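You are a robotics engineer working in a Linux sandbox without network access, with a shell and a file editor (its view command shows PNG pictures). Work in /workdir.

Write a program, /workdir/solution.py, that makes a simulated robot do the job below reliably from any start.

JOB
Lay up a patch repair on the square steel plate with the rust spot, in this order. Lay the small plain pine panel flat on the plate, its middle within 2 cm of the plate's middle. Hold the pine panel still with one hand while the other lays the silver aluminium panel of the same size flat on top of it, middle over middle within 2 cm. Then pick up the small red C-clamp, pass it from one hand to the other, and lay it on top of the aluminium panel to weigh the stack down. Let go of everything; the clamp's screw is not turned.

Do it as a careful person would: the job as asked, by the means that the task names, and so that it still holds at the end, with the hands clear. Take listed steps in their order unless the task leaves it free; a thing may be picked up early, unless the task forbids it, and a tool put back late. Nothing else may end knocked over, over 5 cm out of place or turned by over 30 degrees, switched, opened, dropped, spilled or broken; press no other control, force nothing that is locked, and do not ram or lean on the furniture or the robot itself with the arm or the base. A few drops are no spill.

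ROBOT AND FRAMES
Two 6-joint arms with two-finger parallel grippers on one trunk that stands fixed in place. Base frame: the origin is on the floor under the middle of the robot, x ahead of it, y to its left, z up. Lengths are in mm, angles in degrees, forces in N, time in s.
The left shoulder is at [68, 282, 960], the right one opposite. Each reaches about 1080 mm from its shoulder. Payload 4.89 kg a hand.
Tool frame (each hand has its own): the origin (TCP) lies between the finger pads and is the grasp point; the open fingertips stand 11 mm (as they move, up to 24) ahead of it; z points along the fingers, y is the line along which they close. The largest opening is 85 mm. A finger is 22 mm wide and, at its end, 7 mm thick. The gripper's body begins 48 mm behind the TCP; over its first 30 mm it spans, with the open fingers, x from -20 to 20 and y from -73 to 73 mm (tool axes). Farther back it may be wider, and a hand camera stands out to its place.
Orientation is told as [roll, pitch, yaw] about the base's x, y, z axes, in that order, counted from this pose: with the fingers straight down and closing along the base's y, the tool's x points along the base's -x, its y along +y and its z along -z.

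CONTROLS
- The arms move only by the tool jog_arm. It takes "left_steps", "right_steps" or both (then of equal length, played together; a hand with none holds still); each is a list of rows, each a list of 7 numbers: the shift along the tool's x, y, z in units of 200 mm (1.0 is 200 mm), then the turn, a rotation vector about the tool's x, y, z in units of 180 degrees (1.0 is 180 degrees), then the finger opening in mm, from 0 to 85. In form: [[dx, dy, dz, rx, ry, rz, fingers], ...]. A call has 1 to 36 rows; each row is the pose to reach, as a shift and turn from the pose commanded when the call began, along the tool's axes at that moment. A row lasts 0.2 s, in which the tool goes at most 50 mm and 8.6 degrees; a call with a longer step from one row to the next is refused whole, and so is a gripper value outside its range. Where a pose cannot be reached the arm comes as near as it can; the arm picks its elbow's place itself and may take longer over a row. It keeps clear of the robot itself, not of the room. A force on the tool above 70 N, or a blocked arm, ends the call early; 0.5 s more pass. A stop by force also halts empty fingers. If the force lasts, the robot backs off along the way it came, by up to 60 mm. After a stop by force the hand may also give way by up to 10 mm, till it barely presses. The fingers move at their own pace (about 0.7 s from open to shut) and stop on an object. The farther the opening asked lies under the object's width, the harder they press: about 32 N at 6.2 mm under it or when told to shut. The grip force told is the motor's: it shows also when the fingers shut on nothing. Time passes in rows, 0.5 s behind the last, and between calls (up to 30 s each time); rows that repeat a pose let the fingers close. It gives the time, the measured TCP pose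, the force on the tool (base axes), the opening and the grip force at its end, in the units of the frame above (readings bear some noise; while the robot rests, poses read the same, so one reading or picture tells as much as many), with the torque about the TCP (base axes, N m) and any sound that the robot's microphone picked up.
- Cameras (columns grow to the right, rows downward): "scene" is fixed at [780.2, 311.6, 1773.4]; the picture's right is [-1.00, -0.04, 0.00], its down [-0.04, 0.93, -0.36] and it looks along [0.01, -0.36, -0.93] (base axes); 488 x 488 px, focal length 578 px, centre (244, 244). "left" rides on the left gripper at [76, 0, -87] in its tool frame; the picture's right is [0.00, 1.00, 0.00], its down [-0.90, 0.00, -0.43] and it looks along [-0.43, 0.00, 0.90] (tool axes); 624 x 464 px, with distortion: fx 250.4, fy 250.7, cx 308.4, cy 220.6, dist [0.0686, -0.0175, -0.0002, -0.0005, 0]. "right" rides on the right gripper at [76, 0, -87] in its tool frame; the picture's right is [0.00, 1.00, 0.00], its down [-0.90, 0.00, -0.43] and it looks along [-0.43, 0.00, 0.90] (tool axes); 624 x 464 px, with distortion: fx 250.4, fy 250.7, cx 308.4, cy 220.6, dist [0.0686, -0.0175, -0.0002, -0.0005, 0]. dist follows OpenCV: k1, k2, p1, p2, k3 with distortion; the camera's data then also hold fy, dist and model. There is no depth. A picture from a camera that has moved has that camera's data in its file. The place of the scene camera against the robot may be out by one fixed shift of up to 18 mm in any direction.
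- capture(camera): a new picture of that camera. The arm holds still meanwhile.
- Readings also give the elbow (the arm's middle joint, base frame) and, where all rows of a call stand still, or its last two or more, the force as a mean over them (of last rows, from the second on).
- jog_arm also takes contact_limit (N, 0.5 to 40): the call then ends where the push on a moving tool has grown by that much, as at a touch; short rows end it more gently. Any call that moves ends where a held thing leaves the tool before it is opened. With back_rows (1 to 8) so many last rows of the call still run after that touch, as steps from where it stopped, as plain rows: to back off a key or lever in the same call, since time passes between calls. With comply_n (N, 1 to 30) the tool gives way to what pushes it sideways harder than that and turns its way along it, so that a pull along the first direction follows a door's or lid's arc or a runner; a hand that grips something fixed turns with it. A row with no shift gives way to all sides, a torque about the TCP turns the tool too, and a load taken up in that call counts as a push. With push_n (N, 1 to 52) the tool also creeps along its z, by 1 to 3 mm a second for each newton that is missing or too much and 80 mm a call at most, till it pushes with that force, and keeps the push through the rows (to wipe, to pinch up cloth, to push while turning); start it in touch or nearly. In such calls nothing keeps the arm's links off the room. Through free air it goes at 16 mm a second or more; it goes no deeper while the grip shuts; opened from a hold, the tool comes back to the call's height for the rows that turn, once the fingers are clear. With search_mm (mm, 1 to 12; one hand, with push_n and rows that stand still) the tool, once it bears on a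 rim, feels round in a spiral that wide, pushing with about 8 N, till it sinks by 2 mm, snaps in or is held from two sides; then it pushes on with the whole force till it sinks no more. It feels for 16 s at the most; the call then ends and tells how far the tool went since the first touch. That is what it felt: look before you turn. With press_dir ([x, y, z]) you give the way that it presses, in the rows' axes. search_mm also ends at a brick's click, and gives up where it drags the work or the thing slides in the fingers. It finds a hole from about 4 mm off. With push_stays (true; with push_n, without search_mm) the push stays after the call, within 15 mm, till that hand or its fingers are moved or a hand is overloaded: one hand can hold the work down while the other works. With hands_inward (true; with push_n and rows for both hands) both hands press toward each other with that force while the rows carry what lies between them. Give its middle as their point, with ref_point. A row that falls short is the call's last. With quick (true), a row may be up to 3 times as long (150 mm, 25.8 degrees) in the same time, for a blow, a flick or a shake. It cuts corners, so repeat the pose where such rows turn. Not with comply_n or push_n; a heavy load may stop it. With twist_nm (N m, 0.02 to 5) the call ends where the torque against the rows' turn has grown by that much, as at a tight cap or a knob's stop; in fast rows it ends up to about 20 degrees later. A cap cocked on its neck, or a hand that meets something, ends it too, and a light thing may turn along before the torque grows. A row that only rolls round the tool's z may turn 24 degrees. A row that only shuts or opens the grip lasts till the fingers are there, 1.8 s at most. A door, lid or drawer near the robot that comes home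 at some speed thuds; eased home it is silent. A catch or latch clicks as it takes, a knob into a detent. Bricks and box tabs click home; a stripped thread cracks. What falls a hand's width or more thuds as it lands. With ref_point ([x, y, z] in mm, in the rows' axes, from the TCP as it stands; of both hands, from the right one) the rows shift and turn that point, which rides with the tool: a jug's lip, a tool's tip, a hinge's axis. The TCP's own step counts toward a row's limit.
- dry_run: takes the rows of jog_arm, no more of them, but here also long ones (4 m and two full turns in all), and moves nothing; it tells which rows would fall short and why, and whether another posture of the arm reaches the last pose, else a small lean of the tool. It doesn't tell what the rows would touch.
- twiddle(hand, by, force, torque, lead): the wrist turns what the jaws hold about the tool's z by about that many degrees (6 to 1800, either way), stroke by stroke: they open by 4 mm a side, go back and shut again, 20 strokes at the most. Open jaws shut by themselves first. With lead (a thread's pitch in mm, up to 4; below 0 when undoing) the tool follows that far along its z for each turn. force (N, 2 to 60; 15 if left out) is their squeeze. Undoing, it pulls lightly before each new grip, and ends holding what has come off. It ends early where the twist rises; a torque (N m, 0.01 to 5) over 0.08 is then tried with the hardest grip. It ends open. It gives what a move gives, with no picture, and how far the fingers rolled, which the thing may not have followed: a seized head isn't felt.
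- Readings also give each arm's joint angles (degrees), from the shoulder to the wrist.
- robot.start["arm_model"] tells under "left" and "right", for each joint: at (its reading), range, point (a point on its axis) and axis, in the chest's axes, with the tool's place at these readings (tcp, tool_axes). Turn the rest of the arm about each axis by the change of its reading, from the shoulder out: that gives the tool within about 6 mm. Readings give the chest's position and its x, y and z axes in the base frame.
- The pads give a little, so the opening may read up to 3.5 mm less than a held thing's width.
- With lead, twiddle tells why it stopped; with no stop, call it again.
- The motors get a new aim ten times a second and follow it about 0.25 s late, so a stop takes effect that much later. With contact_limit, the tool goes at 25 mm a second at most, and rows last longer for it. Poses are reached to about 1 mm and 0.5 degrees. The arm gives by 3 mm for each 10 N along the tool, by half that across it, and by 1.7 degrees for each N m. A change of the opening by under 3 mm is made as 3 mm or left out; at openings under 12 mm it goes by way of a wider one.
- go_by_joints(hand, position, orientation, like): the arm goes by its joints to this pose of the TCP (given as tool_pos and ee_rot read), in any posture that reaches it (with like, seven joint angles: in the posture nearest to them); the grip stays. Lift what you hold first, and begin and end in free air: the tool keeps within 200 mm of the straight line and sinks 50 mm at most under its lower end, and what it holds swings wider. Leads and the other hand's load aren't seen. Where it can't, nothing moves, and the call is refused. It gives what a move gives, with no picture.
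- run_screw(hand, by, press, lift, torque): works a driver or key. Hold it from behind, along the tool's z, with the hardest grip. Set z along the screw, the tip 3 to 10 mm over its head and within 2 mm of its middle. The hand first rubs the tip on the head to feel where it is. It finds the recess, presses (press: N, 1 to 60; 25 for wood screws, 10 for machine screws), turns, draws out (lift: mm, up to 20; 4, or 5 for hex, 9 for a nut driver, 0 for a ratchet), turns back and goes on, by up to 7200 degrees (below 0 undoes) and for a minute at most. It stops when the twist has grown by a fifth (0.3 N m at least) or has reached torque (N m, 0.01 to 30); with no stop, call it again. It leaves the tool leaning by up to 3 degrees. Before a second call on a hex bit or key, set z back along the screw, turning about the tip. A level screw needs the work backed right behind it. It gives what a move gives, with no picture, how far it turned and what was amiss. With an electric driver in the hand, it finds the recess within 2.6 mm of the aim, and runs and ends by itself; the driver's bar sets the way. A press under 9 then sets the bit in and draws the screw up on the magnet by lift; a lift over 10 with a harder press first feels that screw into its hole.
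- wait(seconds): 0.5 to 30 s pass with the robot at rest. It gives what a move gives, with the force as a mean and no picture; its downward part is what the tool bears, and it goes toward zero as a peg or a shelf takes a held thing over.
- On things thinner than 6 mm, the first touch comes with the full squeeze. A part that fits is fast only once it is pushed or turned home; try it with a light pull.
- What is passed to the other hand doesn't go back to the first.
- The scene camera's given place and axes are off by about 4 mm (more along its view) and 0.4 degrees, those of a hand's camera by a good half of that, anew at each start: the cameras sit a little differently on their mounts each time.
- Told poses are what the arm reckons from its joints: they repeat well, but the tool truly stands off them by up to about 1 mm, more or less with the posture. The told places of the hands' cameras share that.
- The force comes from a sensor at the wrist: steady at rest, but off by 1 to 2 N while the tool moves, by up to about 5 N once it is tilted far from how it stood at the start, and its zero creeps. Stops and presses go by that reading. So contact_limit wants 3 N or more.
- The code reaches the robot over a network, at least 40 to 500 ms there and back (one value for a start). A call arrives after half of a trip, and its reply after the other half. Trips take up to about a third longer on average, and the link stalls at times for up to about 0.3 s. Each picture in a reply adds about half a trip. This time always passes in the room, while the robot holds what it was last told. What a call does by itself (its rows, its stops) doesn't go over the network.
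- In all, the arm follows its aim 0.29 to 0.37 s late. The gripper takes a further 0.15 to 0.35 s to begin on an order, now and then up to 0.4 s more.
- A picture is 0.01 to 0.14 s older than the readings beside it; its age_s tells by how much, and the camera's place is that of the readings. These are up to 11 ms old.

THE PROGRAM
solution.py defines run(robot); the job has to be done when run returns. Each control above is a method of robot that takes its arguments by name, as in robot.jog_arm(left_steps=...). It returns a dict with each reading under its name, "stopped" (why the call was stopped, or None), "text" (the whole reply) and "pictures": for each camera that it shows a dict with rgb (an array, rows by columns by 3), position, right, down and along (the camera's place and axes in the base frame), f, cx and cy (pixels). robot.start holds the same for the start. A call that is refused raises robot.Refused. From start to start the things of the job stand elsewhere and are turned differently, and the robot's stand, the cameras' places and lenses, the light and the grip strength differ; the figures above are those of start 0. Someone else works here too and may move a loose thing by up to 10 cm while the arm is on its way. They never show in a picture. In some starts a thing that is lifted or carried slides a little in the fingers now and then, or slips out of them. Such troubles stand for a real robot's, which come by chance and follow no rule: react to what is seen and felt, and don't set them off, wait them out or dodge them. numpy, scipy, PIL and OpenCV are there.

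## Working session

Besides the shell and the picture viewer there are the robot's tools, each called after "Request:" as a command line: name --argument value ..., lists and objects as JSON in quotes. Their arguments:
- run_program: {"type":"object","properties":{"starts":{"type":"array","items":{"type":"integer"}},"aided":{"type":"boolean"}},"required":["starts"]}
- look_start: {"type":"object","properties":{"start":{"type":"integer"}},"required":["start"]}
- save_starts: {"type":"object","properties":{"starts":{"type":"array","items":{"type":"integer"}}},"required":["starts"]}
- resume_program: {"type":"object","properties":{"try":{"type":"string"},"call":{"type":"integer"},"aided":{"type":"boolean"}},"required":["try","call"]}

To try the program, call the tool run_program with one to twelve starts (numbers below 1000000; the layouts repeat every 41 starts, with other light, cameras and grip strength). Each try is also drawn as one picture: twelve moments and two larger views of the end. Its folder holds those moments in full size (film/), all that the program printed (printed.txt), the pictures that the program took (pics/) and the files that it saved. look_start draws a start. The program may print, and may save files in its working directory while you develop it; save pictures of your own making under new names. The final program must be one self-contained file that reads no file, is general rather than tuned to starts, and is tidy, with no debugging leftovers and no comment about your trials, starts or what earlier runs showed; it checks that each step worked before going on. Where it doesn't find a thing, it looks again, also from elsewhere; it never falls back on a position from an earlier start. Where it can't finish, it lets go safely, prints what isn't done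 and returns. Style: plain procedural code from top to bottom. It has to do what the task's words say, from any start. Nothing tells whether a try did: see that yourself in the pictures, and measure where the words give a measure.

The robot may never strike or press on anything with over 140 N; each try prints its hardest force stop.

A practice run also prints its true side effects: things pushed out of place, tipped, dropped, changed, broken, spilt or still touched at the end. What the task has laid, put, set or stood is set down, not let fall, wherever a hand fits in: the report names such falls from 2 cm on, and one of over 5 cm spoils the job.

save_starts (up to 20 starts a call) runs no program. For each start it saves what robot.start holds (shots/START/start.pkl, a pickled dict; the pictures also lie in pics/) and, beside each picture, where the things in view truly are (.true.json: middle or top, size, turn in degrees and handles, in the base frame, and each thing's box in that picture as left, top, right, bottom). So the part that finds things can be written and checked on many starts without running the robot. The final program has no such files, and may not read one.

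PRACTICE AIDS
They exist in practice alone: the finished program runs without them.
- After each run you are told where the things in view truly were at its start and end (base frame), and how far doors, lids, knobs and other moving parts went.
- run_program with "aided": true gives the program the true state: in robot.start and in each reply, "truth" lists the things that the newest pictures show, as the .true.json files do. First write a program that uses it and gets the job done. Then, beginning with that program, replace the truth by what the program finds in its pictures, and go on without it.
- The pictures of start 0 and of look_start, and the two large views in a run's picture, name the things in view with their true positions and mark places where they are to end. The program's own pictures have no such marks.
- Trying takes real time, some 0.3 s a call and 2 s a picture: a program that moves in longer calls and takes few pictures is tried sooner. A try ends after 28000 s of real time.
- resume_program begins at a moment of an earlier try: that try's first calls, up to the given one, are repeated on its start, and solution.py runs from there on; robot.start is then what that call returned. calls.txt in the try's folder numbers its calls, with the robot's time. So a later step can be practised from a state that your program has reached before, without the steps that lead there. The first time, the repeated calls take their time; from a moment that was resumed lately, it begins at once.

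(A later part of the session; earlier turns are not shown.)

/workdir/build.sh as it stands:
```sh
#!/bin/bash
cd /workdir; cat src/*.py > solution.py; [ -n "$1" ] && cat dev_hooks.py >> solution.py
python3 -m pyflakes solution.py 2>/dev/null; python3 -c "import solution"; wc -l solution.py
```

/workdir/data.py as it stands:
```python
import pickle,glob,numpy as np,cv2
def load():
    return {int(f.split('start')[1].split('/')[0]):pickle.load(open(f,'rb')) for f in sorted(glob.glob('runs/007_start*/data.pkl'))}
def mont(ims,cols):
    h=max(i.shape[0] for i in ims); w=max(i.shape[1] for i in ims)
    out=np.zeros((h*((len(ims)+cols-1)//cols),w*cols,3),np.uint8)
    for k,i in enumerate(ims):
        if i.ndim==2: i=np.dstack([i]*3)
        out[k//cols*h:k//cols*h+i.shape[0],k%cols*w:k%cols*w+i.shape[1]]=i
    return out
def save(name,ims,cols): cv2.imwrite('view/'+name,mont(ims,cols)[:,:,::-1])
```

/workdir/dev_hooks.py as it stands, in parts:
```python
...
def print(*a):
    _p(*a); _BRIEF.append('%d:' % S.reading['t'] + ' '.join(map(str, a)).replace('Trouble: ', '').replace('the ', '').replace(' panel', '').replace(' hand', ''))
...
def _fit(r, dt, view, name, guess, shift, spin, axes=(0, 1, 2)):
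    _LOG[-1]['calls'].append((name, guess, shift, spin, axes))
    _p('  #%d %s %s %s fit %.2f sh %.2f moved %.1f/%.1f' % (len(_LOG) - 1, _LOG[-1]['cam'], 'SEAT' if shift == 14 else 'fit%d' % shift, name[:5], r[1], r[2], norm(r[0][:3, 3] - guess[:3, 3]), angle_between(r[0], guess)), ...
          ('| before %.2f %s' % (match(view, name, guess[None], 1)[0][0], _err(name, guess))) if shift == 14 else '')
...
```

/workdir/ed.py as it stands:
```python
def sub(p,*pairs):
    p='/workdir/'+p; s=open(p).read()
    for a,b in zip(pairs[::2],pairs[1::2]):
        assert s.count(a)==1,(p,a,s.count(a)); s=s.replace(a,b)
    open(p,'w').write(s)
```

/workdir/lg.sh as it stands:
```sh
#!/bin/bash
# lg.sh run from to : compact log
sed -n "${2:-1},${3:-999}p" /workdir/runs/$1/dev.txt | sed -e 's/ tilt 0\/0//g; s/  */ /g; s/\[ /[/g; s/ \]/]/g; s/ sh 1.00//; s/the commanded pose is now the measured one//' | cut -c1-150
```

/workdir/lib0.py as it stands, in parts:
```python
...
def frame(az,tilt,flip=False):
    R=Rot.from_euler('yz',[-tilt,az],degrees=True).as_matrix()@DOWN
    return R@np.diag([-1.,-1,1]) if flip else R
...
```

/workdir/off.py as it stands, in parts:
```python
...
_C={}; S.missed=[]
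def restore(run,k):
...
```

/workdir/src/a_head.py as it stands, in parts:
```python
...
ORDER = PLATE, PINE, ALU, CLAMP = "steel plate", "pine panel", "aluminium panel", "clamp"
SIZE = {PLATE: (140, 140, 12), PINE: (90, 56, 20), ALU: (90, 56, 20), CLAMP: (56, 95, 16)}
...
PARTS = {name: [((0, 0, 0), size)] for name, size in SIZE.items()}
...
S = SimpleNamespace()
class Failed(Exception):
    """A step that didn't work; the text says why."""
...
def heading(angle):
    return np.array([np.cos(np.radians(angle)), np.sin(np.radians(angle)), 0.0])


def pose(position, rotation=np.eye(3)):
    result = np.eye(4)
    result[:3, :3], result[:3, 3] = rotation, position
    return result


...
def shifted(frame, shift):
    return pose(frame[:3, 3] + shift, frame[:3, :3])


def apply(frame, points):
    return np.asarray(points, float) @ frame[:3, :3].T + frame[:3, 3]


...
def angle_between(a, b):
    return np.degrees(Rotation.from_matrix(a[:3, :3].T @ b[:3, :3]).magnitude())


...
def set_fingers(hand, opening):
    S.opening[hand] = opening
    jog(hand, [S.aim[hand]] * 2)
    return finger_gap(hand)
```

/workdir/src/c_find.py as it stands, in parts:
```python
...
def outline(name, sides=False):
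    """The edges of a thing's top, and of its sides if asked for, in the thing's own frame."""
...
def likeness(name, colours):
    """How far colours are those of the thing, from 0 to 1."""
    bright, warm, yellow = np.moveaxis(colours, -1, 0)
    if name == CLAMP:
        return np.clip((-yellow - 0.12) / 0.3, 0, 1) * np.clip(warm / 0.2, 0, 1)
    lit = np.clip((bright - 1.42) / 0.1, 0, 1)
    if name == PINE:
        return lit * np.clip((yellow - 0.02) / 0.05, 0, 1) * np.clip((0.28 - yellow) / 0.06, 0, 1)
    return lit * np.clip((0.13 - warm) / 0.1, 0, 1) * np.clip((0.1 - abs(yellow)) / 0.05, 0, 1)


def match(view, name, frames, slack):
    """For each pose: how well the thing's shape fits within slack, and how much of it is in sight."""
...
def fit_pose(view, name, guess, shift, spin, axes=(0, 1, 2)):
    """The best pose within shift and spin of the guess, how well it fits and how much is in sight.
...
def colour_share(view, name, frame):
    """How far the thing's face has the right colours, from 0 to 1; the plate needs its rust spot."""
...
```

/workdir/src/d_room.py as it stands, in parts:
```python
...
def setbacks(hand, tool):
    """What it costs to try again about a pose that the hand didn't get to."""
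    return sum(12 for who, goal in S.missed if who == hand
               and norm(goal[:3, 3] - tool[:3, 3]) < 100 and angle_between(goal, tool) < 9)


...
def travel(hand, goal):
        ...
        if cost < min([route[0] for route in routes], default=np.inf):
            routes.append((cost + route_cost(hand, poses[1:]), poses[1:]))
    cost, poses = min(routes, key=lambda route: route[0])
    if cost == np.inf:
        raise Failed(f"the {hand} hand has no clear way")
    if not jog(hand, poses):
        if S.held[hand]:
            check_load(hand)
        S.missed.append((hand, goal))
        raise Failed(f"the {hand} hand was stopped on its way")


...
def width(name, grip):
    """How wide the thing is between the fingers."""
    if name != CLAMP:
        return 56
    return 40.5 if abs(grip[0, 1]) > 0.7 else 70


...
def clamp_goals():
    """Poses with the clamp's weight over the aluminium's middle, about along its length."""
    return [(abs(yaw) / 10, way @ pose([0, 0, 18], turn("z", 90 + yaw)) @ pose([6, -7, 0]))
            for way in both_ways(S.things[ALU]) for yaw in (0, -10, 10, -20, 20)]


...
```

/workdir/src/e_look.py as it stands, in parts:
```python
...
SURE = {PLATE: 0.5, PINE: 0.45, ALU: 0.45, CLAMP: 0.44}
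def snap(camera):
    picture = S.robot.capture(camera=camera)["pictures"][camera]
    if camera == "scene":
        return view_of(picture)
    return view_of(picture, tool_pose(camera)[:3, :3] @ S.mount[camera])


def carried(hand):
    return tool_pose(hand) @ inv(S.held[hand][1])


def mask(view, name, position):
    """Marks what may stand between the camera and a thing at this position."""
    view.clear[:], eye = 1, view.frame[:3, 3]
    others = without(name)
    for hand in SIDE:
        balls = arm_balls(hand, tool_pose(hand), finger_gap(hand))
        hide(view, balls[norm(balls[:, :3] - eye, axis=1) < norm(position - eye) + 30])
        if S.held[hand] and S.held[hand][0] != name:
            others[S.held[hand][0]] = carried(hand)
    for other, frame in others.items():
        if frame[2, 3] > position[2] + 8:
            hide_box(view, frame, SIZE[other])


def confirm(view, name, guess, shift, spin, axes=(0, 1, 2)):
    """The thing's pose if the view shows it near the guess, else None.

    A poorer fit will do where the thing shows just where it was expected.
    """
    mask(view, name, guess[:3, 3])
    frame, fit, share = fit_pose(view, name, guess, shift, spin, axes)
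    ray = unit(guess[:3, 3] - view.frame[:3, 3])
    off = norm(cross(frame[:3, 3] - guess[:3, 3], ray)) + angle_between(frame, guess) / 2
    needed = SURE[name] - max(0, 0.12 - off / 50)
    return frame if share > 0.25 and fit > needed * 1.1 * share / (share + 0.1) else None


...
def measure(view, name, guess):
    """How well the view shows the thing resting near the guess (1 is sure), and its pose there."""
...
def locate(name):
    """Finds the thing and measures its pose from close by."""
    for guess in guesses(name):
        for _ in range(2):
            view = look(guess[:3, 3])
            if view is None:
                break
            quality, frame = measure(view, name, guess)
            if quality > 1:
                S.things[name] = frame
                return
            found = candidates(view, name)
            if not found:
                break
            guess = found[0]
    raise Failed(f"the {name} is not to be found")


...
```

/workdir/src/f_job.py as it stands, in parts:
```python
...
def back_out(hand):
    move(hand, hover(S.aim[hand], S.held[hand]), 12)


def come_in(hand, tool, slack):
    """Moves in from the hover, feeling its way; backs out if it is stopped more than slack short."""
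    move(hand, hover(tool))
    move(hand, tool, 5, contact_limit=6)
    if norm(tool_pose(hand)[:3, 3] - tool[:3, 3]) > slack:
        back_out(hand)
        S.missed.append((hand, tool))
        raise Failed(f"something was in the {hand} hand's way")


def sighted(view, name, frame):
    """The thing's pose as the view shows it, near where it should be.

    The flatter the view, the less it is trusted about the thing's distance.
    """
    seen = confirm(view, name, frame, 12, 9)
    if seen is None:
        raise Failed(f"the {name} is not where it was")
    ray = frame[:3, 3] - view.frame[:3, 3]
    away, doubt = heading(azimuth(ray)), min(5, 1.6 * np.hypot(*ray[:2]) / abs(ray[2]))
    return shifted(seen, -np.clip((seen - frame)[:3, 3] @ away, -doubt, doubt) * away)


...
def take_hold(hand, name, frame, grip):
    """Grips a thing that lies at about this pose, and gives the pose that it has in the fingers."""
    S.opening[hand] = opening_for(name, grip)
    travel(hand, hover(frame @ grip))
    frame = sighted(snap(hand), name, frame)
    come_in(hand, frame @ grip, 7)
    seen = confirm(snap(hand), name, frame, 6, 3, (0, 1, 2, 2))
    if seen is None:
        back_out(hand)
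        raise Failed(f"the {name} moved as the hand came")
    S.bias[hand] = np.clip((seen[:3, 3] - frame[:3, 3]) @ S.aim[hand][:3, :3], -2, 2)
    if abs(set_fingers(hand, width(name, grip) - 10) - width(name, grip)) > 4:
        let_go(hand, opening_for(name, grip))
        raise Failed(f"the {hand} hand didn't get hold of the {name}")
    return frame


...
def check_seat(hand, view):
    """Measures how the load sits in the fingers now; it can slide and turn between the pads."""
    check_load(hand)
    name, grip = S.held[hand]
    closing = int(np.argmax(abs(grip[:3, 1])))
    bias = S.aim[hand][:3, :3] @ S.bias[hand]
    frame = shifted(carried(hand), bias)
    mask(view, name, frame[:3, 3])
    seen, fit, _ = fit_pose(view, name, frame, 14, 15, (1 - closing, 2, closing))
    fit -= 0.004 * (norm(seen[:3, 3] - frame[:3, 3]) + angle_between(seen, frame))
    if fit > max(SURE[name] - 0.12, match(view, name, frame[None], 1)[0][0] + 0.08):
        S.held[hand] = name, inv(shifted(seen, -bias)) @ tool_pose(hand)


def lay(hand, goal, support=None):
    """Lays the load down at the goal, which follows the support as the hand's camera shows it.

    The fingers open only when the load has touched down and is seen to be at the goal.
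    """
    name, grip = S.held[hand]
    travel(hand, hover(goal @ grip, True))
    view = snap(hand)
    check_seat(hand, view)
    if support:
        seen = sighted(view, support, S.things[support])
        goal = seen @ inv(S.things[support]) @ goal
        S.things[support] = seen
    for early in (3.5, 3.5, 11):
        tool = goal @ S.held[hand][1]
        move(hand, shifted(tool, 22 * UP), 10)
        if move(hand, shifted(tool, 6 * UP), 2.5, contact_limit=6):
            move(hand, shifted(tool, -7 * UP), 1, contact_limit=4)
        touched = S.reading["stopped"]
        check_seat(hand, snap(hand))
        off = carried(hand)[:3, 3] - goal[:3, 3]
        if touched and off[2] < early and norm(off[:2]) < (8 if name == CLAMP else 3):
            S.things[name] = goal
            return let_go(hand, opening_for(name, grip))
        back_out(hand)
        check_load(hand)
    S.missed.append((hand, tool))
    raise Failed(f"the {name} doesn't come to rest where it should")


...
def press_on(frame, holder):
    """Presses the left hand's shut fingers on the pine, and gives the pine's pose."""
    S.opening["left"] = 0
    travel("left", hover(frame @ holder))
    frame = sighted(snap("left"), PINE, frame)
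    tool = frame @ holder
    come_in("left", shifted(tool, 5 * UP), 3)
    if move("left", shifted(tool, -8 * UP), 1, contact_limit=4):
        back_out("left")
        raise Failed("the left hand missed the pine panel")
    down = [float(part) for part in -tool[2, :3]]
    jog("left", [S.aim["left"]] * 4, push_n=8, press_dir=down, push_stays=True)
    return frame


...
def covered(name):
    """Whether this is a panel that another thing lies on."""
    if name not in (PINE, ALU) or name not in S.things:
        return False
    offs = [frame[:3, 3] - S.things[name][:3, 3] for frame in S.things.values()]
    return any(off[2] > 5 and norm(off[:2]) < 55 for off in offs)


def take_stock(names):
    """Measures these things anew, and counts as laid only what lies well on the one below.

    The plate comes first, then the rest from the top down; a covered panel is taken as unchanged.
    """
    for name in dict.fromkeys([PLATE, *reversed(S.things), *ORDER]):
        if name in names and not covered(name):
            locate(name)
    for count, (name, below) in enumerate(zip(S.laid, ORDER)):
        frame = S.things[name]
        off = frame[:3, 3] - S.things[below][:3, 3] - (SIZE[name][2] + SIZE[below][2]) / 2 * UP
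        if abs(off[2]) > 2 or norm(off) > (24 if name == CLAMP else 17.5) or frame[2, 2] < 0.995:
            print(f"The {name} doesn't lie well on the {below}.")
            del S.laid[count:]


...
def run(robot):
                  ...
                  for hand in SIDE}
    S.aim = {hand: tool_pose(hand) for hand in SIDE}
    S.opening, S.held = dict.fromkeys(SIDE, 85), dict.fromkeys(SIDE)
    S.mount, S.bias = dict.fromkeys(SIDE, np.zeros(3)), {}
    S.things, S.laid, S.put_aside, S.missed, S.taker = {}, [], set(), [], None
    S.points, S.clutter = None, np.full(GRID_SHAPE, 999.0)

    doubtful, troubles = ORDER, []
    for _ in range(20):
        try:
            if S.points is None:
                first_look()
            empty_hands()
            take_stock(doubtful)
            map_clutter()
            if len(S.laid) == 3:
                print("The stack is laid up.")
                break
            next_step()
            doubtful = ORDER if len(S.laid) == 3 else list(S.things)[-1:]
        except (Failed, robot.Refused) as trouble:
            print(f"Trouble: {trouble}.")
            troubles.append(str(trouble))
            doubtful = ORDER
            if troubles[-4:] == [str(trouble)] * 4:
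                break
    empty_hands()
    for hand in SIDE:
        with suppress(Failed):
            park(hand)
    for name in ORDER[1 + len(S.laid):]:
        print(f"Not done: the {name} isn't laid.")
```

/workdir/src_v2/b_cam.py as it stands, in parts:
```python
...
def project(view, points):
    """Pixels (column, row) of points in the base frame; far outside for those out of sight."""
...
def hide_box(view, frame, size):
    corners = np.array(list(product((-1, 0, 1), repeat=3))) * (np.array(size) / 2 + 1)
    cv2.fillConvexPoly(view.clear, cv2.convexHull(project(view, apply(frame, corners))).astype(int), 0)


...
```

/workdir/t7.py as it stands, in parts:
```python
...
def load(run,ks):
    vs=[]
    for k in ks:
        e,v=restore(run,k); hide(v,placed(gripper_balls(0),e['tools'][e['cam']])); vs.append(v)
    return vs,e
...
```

```bash
cd /workdir; python3 - <<'E'
from ed import sub
sub('src/c_find.py','''        return lit * np.clip((yellow - 0.02) / 0.05, 0, 1) * np.clip((0.28 - yellow) / 0.06, 0, 1)
''','''        # Against the light, pine loses its yellow and is only a little warmer than metal.
        pale = 0.35 * np.clip((warm - 0.02) / 0.05, 0, 1)
        return lit * np.clip((yellow - 0.02) / 0.05, pale, 1) * np.clip((0.28 - yellow) / 0.06, 0, 1)
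''')
sub('src/e_look.py','''    A poorer fit will do where the thing shows just where it was expected.''','''    A poorer fit will do if the thing shows just where it was expected, or if the view is flat.''',
'max(0, 0.12 - off / 50)','max(0, 0.12 - off / 50, 0.21 + 0.3 * ray[2])','if quality > 1:','if quality > 1.1:')
E
cat > t_seat.py <<'E'
from off import *
import collections, off
rows=[]
for run in sys.argv[1:]:
  for path in sorted(glob.glob(f'/workdir/runs/{run}*/log.pkl')):
    restore(path,0)
    for k in range(len(off._C[path][0])):
        e,v=restore(path,k)
        for n,g,sh,sp,ax in e['calls']:
            t=e['truth'].get(n)
            if t is None or sh!=14: continue
            c=carried(e['cam']); mask(v,n,g[:3,3]); F,fit,share=fit_pose(v,n,g,sh,sp,ax); L,lf,_=fit_pose(v,n,g,2,3,ax); b=match(v,n,g[None],1)[0][0]
            tl=lambda F: np.degrees(np.arccos(min(1,F[2,2])))
            pen=fit-.004*(norm(F[:3,3]-g[:3,3])+angle_between(F,g)); acc=pen>max(SURE[n]-.12,b+.08)
            e0=c[:3,3]-t['centre']; e1=F[:3,3]-g[:3,3]+e0
            rows.append(1)
            if norm(e0)>4.5 or abs(tl(c)-t['tilt'])>3 or acc and norm(F[:3,3]-g[:3,3])>2.5: print(path.split('/')[3][4:],k,n[:4],'b %.2f loc %.2f wide %.2f'%(b,lf,fit),'ACC' if acc else '-',e0,'->',e1,'tilt %d: %.0f->%.0f'%(t['tilt'],tl(c),tl(F)))
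print(len(rows))
E
python3 t_seat.py 014 017 019 020
```

```text
start1 31 clam b 0.15 loc 0.58 wide 0.58 ACC [ 0.9 -2.   3.2] -> [ 1.6 -3.2 -1. ] tilt 4: 0->5
start1 76 pine b 0.28 loc 0.29 wide 0.33 - [-0.2 -0.9  4.2] -> [ 0.  -2.   2.5] tilt 4: 0->14
start3 66 alum b 0.45 loc 0.44 wide 0.44 - [ 16.6 -46.9  60.7] -> [ 15.6 -47.9  59.5] tilt 90: 0->1
start3 67 alum b 0.51 loc 0.48 wide 0.48 - [ 16.6 -46.6  61.6] -> [ 16.2 -47.   60.8] tilt 90: 0->0
start3 68 alum b 0.43 loc 0.43 wide 0.43 - [ 16.3 -46.2  61.1] -> [ 15.3 -47.1  59.9] tilt 90: 0->1
start3 69 alum b 0.41 loc 0.43 wide 0.43 - [ 15.9 -46.3  61.3] -> [ 14.5 -47.7  59.3] tilt 90: 0->1
start3 70 alum b 0.45 loc 0.47 wide 0.48 - [ 16.6 -47.1  61.6] -> [ 15.8 -47.9  61.1] tilt 90: 0->1
start5 20 alum b 0.15 loc 0.60 wide 0.60 ACC [0.  0.2 3.8] -> [-1.6 -1.8  0.8] tilt 2: 0->2
start5 24 clam b 0.08 loc 0.51 wide 0.53 ACC [ 0.1 -3.   4.8] -> [ 0.  -5.5 -1.6] tilt 4: 0->3
start3 15 pine b 0.26 loc 0.60 wide 0.62 ACC [-1.  -1.   6.2] -> [-1.1 -1.  -1.2] tilt 0: 0->0
start5 21 alum b 0.17 loc 0.57 wide 0.57 ACC [-0.4 -0.7  3.7] -> [-0.5 -0.8 -0.4] tilt 2: 0->3
start82 39 clam b 0.21 loc 0.56 wide 0.56 ACC [-0.6 -0.1  3.9] -> [-0.6 -8.6 -3.9] tilt 6: 0->4
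start84 38 clam b 0.23 loc 0.39 wide 0.39 ACC [-0.8 -0.2  0.5] -> [-0.8 -4.5 -0.5] tilt 0: 0->0
start89 36 clam b 0.37 loc 0.50 wide 0.53 ACC [-0.5 -0.1  1.3] -> [-8.2 -0.1  2.7] tilt 0: 0->5
start89 37 clam b 0.46 loc 0.47 wide 0.47 - [-8.4 -0.1  1.2] -> [-11.7  -0.1   2.4] tilt 5: 0->1
start89 38 clam b 0.24 loc 0.48 wide 0.48 ACC [-7.9 -0.1  4.3] -> [-7.  -0.1  2. ] tilt 1: 0->3
start90 52 alum b 0.28 loc 0.38 wide 0.39 ACC [0.1 0.2 4.5] -> [ 0.2  1.1 -0.4] tilt 0: 0->0
start90 61 clam b 0.27 loc 0.38 wide 0.38 ACC [-1.7  0.4 -0.2] -> [-2.2 -2.2 -1.3] tilt 0: 0->2
start91 35 pine b 0.15 loc 0.53 wide 0.56 ACC [ 1.3 -0.2  6.7] -> [ 1.2 -0.2 -0.9] tilt 1: 0->1
start91 42 alum b 0.26 loc 0.46 wide 0.46 ACC [-0.4 -0.9  6.5] -> [-1.4 -0.9  0.8] tilt 1: 0->0
start91 47 clam b 0.24 loc 0.53 wide 0.55 ACC [0.6 0.5 3.6] -> [ 6.4 -9.1 -4.6] tilt 7: 1->4
start93 15 pine b 0.38 loc 0.68 wide 0.68 ACC [-0.6  1.   2.8] -> [  1.    1.9 -11.4] tilt 3: 0->16
start93 16 pine b 0.62 loc 0.63 wide 0.63 - [  3.1   2.9 -10.6] -> [  0.5   1.4 -11.7] tilt 13: 0->0
start95 35 clam b 0.19 loc 0.53 wide 0.57 ACC [-0.8 -0.3  2.6] -> [ -0.8 -10.9  -5. ] tilt 3: 0->2
start95 38 clam b 0.38 loc 0.54 wide 0.54 ACC [-0.5  2.8 -4. ] -> [-0.5  2.5 -2.5] tilt 2: 0->2
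start96 35 clam b 0.13 loc 0.58 wide 0.58 ACC [1.1 0.2 3.6] -> [ 1.8 -1.  -0.5] tilt 5: 0->5
start96 38 clam b 0.20 loc 0.53 wide 0.53 ACC [-1.7 -1.   2.4] -> [-1.1 -1.  -0.5] tilt 3: 0->4
148
```

```bash
cd /workdir; sed -i 's/F,fit,share=fit_pose(v,n,g,sh,sp,ax); L,lf,_=fit_pose(v,n,g,2,3,ax);/F,fit,share=fit_pose(v,n,g,8,3,ax[-2:]); lf=0;/; s/sh!=14: continue/sh not in (8,14): continue/; s/ loc %.2f//; s/(b,lf,fit)/(b,fit)/' t_seat.py; python3 t_seat.py 014 017 019 020 | grep -v "tilt 90"
```

```text
start1 31 clam b 0.15 wide 0.58 ACC [ 0.9 -2.   3.2] -> [ 0.9 -2.  -0.5] tilt 4: 0->5
start1 76 pine b 0.28 wide 0.28 - [-0.2 -0.9  4.2] -> [-0.2 -0.9  1.3] tilt 4: 0->5
start5 20 alum b 0.15 wide 0.57 ACC [0.  0.2 3.8] -> [0.1 0.2 0.3] tilt 2: 0->2
start5 24 clam b 0.08 wide 0.51 ACC [ 0.1 -3.   4.8] -> [ 0.  -3.1 -0.1] tilt 4: 0->4
start3 15 pine b 0.26 wide 0.62 ACC [-1.  -1.   6.2] -> [-1. -1. -1.] tilt 0: 0->0
start5 21 alum b 0.17 wide 0.57 ACC [-0.4 -0.7  3.7] -> [-0.4 -0.7 -0.4] tilt 2: 0->3
start82 39 clam b 0.21 wide 0.56 ACC [-0.6 -0.1  3.9] -> [-0.6 -0.1 -0.6] tilt 6: 0->6
start89 28 alum b 0.33 wide 0.53 ACC [ 0.4 -0.3 -0.7] -> [ 0.4 -0.3  2.1] tilt 0: 0->2
start89 37 clam b 0.46 wide 0.47 - [-8.4 -0.1  1.2] -> [-8.4 -0.1  1.6] tilt 5: 0->0
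start89 38 clam b 0.24 wide 0.48 ACC [-7.9 -0.1  4.3] -> [-7.9 -0.1  2.2] tilt 1: 0->3
start90 52 alum b 0.28 wide 0.38 ACC [0.1 0.2 4.5] -> [0.1 0.2 0.7] tilt 0: 0->0
start91 35 pine b 0.15 wide 0.56 ACC [ 1.3 -0.2  6.7] -> [ 1.3 -0.2 -0.9] tilt 1: 0->1
start91 42 alum b 0.26 wide 0.45 ACC [-0.4 -0.9  6.5] -> [-0.4 -0.9  2. ] tilt 1: 0->1
start91 47 clam b 0.24 wide 0.54 ACC [0.6 0.5 3.6] -> [0.7 0.4 2. ] tilt 7: 1->7
start93 15 pine b 0.38 wide 0.68 ACC [-0.6  1.   2.8] -> [-0.5  1.  -0.2] tilt 3: 0->3
start93 16 pine b 0.62 wide 0.60 - [  3.1   2.9 -10.6] -> [  3.1   2.9 -10.8] tilt 13: 0->0
start95 35 clam b 0.19 wide 0.53 ACC [-0.8 -0.3  2.6] -> [-0.8 -0.4 -0.3] tilt 3: 0->4
start95 38 clam b 0.38 wide 0.53 ACC [-0.5  2.8 -4. ] -> [-0.5  2.7 -2.6] tilt 2: 0->2
start96 30 alum b 0.28 wide 0.44 ACC [-0.8 -1.  -0. ] -> [-0.8 -1.  -3.1] tilt 0: 0->2
start96 35 clam b 0.13 wide 0.58 ACC [1.1 0.2 3.6] -> [ 1.1  0.2 -0. ] tilt 5: 0->5
start96 38 clam b 0.20 wide 0.53 ACC [-1.7 -1.   2.4] -> [-1.8 -1.  -0.2] tilt 3: 0->4
148
```

```bash
cd /workdir; python3 - <<'E'
from ed import sub
sub('src/f_job.py','''it can slide and turn between the pads."""''','''it can sink and turn between the pads."""''',
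'fit_pose(view, name, frame, 14, 15, (1 - closing, 2, closing))','fit_pose(view, name, frame, 8, 3, (2, closing))')
sub('src/e_look.py','''        if frame[2, 3] > position[2] + 8:
            hide_box(view, frame, SIZE[other])
''','''        for middle, size in PARTS[other] if frame[2, 3] > position[2] + 8 else ():
            hide_box(view, frame @ pose(middle), size)
''')
s=open('dev_hooks.py').read().replace('shift == 14','shift == 8'); open('dev_hooks.py','w').write(s)
E
cat > t_under.py <<'E'
from off import *
import off
rng=np.random.default_rng(0); ims=[]
for run in sys.argv[1:]:
  for path in sorted(glob.glob(f'/workdir/runs/{run}*/log.pkl')):
    restore(path,0); k=len(off._C[path][0])-1
    e,v=restore(path,k)
    if len(e['laid'])<3: continue
    S.things[CLAMP]=measure(v,CLAMP,S.things[CLAMP])[1]
    g=S.things[ALU]; t=e['truth'][ALU]; out=[]
    for d in (0,10,20):
        q,F=measure(v,ALU,shifted(g,heading(rng.uniform(0,360))*d)); out+=['q %.2f'%q,(F[:3,3]-t['centre'])[:2]]
    mask(v,ALU,g[:3,3]); print(path.split('/')[3][4:],*out,'share %.2f'%match(v,ALU,g[None],1)[1][0],'cs %.2f'%colour_share(v,ALU,g))
E
python3 t_under.py 019 020
```

```text
start22 q 1.02 [ 2.1 26.2] q 1.02 [ 2.2 26.2] q 1.02 [ 2.1 26.2] share 0.83 cs 0.90
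start3 q 1.10 [20.4  8.2] q 1.10 [20.5  8.3] q 1.10 [20.5  8.2] share 0.62 cs 0.56
start5 q 0.97 [6.8 8.9] q 0.96 [-8.6 -9.9] q 0.96 [ -8.4 -10. ] share 0.73 cs 1.00
start82 q 0.82 [-6.9 -8.7] q 0.74 [-9.6  6.3] q 0.74 [13.2 12.1] share 0.91 cs 1.00
start84 q 1.27 [1.4 0.2] q 1.27 [1.3 0.2] q 1.27 [1.3 0.2] share 0.61 cs 0.87
start86 q 0.94 [ -2.  -27.1] q 0.94 [ -1.9 -27.2] q 0.94 [ -2.6 -27.1] share 0.84 cs 0.97
start88 q 0.88 [-16.7   0.3] q 0.88 [-16.7   0.3] q 0.90 [18.2 27.9] share 1.00 cs 1.00
start89 q 1.04 [-0.  -0.4] q 0.85 [ 0.1 -8.1] q 0.87 [  2.1 -21.9] share 0.85 cs 0.75
start90 q 1.24 [0.  0.9] q 1.24 [0.1 0.9] q 0.95 [ 2.2 14. ] share 0.61 cs 0.70
start91 q 0.79 [-14.9 -21.6] q 1.02 [-17.2 -31.5] q 1.02 [-17.2 -31.4] share 0.95 cs 1.00
start94 q 1.18 [ 0.3 -0.8] q 0.81 [ 6.2 27.7] q 1.18 [ 0.4 -0.9] share 0.59 cs 0.91
start95 q 0.94 [-1.9  8.5] q 0.94 [-2.   8.5] q 1.12 [11.3 32.7] share 0.90 cs 1.00
start96 q 1.04 [-0.1 -0.3] q 0.78 [ 19.  -13.3] q 0.78 [ 19.1 -13.2] share 0.86 cs 1.00
```

```bash
cd /workdir; cat > t_moves.py <<'E'
import pickle,glob,sys,numpy as np
for run in sys.argv[1:]:
  for path in sorted(glob.glob(f'runs/{run}*/log.pkl')):
    d=pickle.load(open(path,'rb')); last={}
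    for k,e in enumerate(d['log']):
        held={h[0] for h in e['held'].values() if h}
        for n,t in e['truth'].items():
            c=np.array(t['centre'])
            if n in last and n not in held and not last[n][2] and np.linalg.norm(c-last[n][0])>15 and abs(c[2]-last[n][0][2])<15 and all(n not in {h[0] for h in x['held'].values() if h} for x in d['log'][last[n][1]:k+1]) and not any(c2[3] and 'left the tool' in c2[3] for c2 in d['calls'][d['log'][last[n][1]]['call']:e['call']]):
                print(path.split('/')[1],n,'#%d->%d'%(last[n][1],k),last[n][0],c-last[n][0],'dyaw %.0f'%(t['yaw']-last[n][3]),'t %d'%e['t'],'held',held)
            last[n]=(c,k,n in held,t['yaw'])
E
python3 t_moves.py 01[479] 020; ./lg.sh 020_start96 11 26
```

```text
plan_pine cost 14.9 10s
 #13 right fit12 pine fit 0.67 moved 0.8/0.0 err [-0.5 -0.5 0.] yaw -0.1 
 in right (az 0 tilt 20 at [689. -204. 834.]) off [-0.8 0.2 0.4] t 86 call 34
 #14 right fit6 pine fit 0.65 sh 0.92 moved 1.1/0.0 err [0.4 -0.4 -1.1] yaw -0.1 
 closed right pine 56.2 36.8 [0.8 0.7 -0.6]
 STOP call 38 t 93 stopped in row 8 (right hand): the held thing left the tool;  85.0 46.4
 release right (az 26 tilt 18 at [813. -105. 878.]) [0. 0. 42.9] [0.9 0.3 -1.2] other [-0.3 0.2 -0.1] call 38
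Trouble: the pine panel slipped out of the right hand.
 #15 right measure steel q 0.72 moved 33.0 err [53.7 21.4 0.] yaw -1.5
 #15 right candidates steel 3 1.6s err [-0.2 -0.5 0.] yaw -0.3
 #16 right measure steel q 1.42 moved 0.5 err [0.2 -0.5 0.] yaw 0.1
 #17 right measure pine q 0.21 moved 40.5 err [52.4 83.5 10.1] yaw 19.2 tilt 0/13
 #17 right candidates pine 7 5.4s err [-0.4 -0.2 0.] yaw -0.2
 #18 right measure pine q 1.59 moved 0.2 err [-0.3 -0.3 0.] yaw 0.1
 #19 left measure clamp q 1.50 moved 0.6 err [1.8 2.3 0.] yaw 0.3
 #20 right measure alumi q 1.64 moved 0.0 err [0.4 -0.5 0.] yaw 0.0Traceback (most recent call last):
  File "/workdir/t_moves.py", line 9, in <module>
    if n in last and n not in held and not last[n][2] and np.linalg.norm(c-last[n][0])>15 and abs(c[2]-last[n][0][2])<15 and all(n not in {h[0] for h in x['held'].values() if h} for x in d['log'][last[n][1]:k+1]) and not any(c2[3] and 'left the tool' in c2[3] for c2 in d['calls'][d['log'][last[n][1]]['call']:e['call']]):
                                                                                                                                                                                                                                                                              ~^^^^^^^^^
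KeyError: 'calls'
```

```bash
cd /workdir; cat > t_under.py <<'E'
from off import *
import off
rng=np.random.default_rng(0); ims=[]
def val(v,g):
    mask(v,ALU,g[:3,3]); F,fit,sh=fit_pose(v,ALU,g,3,3); return fit/(1.1*sh/(sh+.1)+1e-6),sh,F
for run in sys.argv[1:]:
  for path in sorted(glob.glob(f'/workdir/runs/{run}*/log.pkl')):
    restore(path,0); log=off._C[path][0]; out=[]
    if len(log[-1]['laid'])<3: continue
    for k in (max(i for i,e in enumerate(log) if any(e['held'].values())),len(log)-1):
        e,v=restore(path,k)
        if k==len(log)-1: S.things[CLAMP]=measure(v,CLAMP,S.things[CLAMP])[1]
        g=S.things[ALU]; t=e['truth'].get(ALU); f,sh,F=val(v,g)
        im=v.rgb.copy(); im[v.clear<.5]//=2
        for p in project(v,apply(F,outline(ALU,True)[:,0])): cv2.circle(im,[int(round(float(x))) for x in p],1,(0,255,0),-1)
        c=project(v,g[None,:3,3])[0].astype(int); ims.append(im[max(0,c[1]-100):c[1]+100,c[0]-110:c[0]+110] if c[1]>=100 else im[:200,c[0]-110:c[0]+110])
        out+=['fit %.2f sh %.2f'%(f,sh),(F[:3,3]-g[:3,3])[:2],'bad %.2f |'%max(val(v,shifted(g,heading(a)*rng.uniform(25,60)))[0] for a in range(0,360,45))]
    print(path.split('/')[3][4:],*out)
save('a.png',ims[:18],6)
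E
python3 t_under.py 019 020
```

```text
start22 fit 0.40 sh 0.61 [ 0.1 -0.4] bad 0.65 | fit 0.46 sh 0.83 [0. 0.] bad 0.32 |
start3 fit 0.64 sh 0.50 [-0.3 -0.1] bad 0.60 | fit 0.54 sh 0.64 [ 1.5 -0.5] bad 0.33 |
start5 fit 0.52 sh 0.31 [-0.   0.2] bad 0.40 | fit 0.37 sh 0.73 [-0.4  0.1] bad 0.42 |
start82 fit 0.50 sh 0.59 [ 0.3 -0.1] bad 0.39 | fit 0.42 sh 0.90 [0.1 0. ] bad 0.35 |
start84 fit 0.60 sh 0.50 [ 0.2 -0.6] bad 0.48 | fit 0.61 sh 0.60 [0.4 0.1] bad 0.36 |
start86 fit 0.42 sh 0.61 [-0.1  0.6] bad 0.40 | fit 0.45 sh 0.84 [0.  0.1] bad 0.29 |
start88 fit 0.54 sh 0.49 [-1.1  0.1] bad 0.58 | fit 0.45 sh 0.95 [0.1 0.5] bad 0.44 |
start89 fit 0.54 sh 0.52 [ 0.4 -0.3] bad 0.74 | fit 0.48 sh 0.85 [ 0.1 -0.1] bad 0.37 |
start90 fit 0.61 sh 0.49 [-0.3 -1.3] bad 0.46 | fit 0.59 sh 0.61 [ 1.1 -0.2] bad 0.32 |
start91 fit 0.46 sh 0.32 [-0.  -0.2] bad 0.65 | fit 0.38 sh 0.97 [-0.1  0.5] bad 0.36 |
start94 fit 0.67 sh 0.48 [0.6 1. ] bad 0.55 | fit 0.56 sh 0.60 [ 0.2 -0.2] bad 0.28 |
start95 fit 0.54 sh 0.58 [-0.6  1.3] bad 0.33 | fit 0.40 sh 0.90 [0.9 0.2] bad 0.35 |
start96 fit 0.55 sh 0.49 [-1.5  0. ] bad 0.54 | fit 0.48 sh 0.86 [ 0.4 -0.1] bad 0.32 |
```

View /workdir/view/a.png

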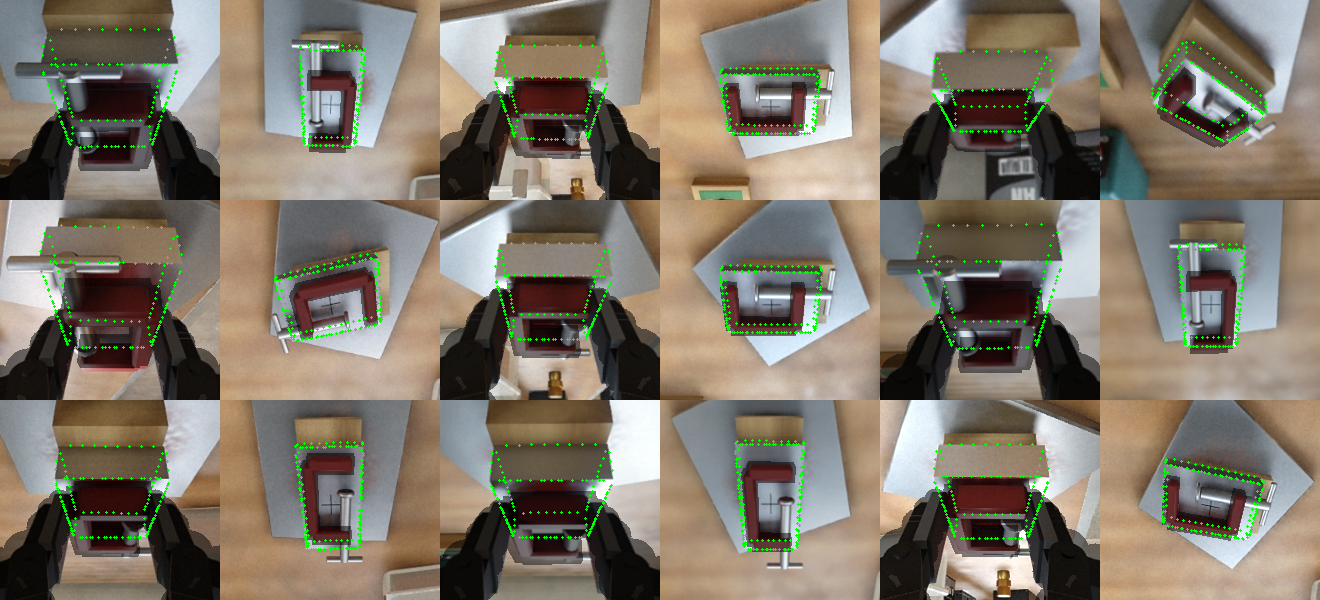

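```bash
cd /workdir; python3 - <<'E'
from ed import sub
sub('src/e_look.py','''        for middle, size in PARTS[other] if frame[2, 3] > position[2] + 8 else ():
            hide_box(view, frame @ pose(middle), size)
''','''        if frame[2, 3] > position[2] + 8:
            hide_box(view, frame, SIZE[other])
''')
sub('src/d_room.py','''    """What it costs to try again about a pose that the hand didn't get to."""
    return sum(12 for who, goal in S.missed if who == hand''','''    """What it costs to try again about a pose at which something went wrong."""
    return sum(cost for who, goal, cost in S.missed if who == hand''',
'S.missed.append((hand, goal))','S.missed.append((hand, goal, 12))','pose([6, -7, 0])','pose([4, -4, 0])')
sub('src/f_job.py','''        S.missed.append((hand, tool))
        raise Failed(f"something''','''        S.missed.append((hand, tool, 8))
        raise Failed(f"something''',
'''    S.missed.append((hand, tool))
    raise Failed(f"the {name} doesn't come''','''    S.missed.append((hand, tool, 8))
    raise Failed(f"the {name} doesn't come''',
'''def sighted(view, name, frame):
    """The thing's pose as the view shows it, near where it should be.
''','''def sighted(hand, view, name, frame):
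    """The thing's pose as the hand's view shows it, near where it should be.
''',
'''    if seen is None:
        raise Failed(f"the {name} is not where it was")''','''    if seen is None:
        S.missed.append((hand, S.aim[hand], 3))
        raise Failed(f"the {name} is not where it was")''',
'sighted(snap(hand), name, frame)','sighted(hand, snap(hand), name, frame)',
'sighted(view, support,','sighted(hand, view, support,','sighted(snap("left"), PINE','sighted("left", snap("left"), PINE',
'''    if seen is None:
        back_out(hand)
''','''    if seen is None:
        S.missed.append((hand, S.aim[hand], 3))
        back_out(hand)
''',
'''    if abs(set_fingers(hand, width(name, grip) - 10) - width(name, grip)) > 4:
''','''    if abs(set_fingers(hand, width(name, grip) - 10) - width(name, grip)) > 4:
        S.missed.append((hand, S.aim[hand], 3))
''',
'''def take_stock(names):
    """Measures these things anew, and counts as laid only what lies well on the one below.

    The plate comes first, then the rest from the top down; a covered panel is taken as unchanged.
    """
    for name in dict.fromkeys([PLATE, *reversed(S.things), *ORDER]):
        if name in names and not covered(name):
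            locate(name)
''','''def take_stock(names):
    """Measures the plate and these things anew; only what lies well on the one below counts as laid.

    It goes from the top down. A covered panel is taken to have stayed in its place on the plate.
    """
    before = S.things.get(PLATE)
    locate(PLATE)
    for name in S.laid:
        shift = S.things[PLATE][:3, 3] - before[:3, 3]
        S.things[name] = shifted(S.things[name], shift * (norm(shift) > 8))
    for name in dict.fromkeys([*reversed(S.things), *ORDER]):
        if name in names and name != PLATE and not covered(name):
            locate(name)
''',
'''            doubtful = ORDER if len(S.laid) == 3 else list(S.things)[-1:]
''','''            doubtful = list(S.things)[-1:]
''','range(20):\n        try','range(40):\n        try','troubles[-4:] == [str(trouble)] * 4','troubles[-7:] == [str(trouble)] * 7')
E
grep -n "missed" src/*.py | wc -l; ./build.sh dev
```

```text
9
1417 solution.py
```

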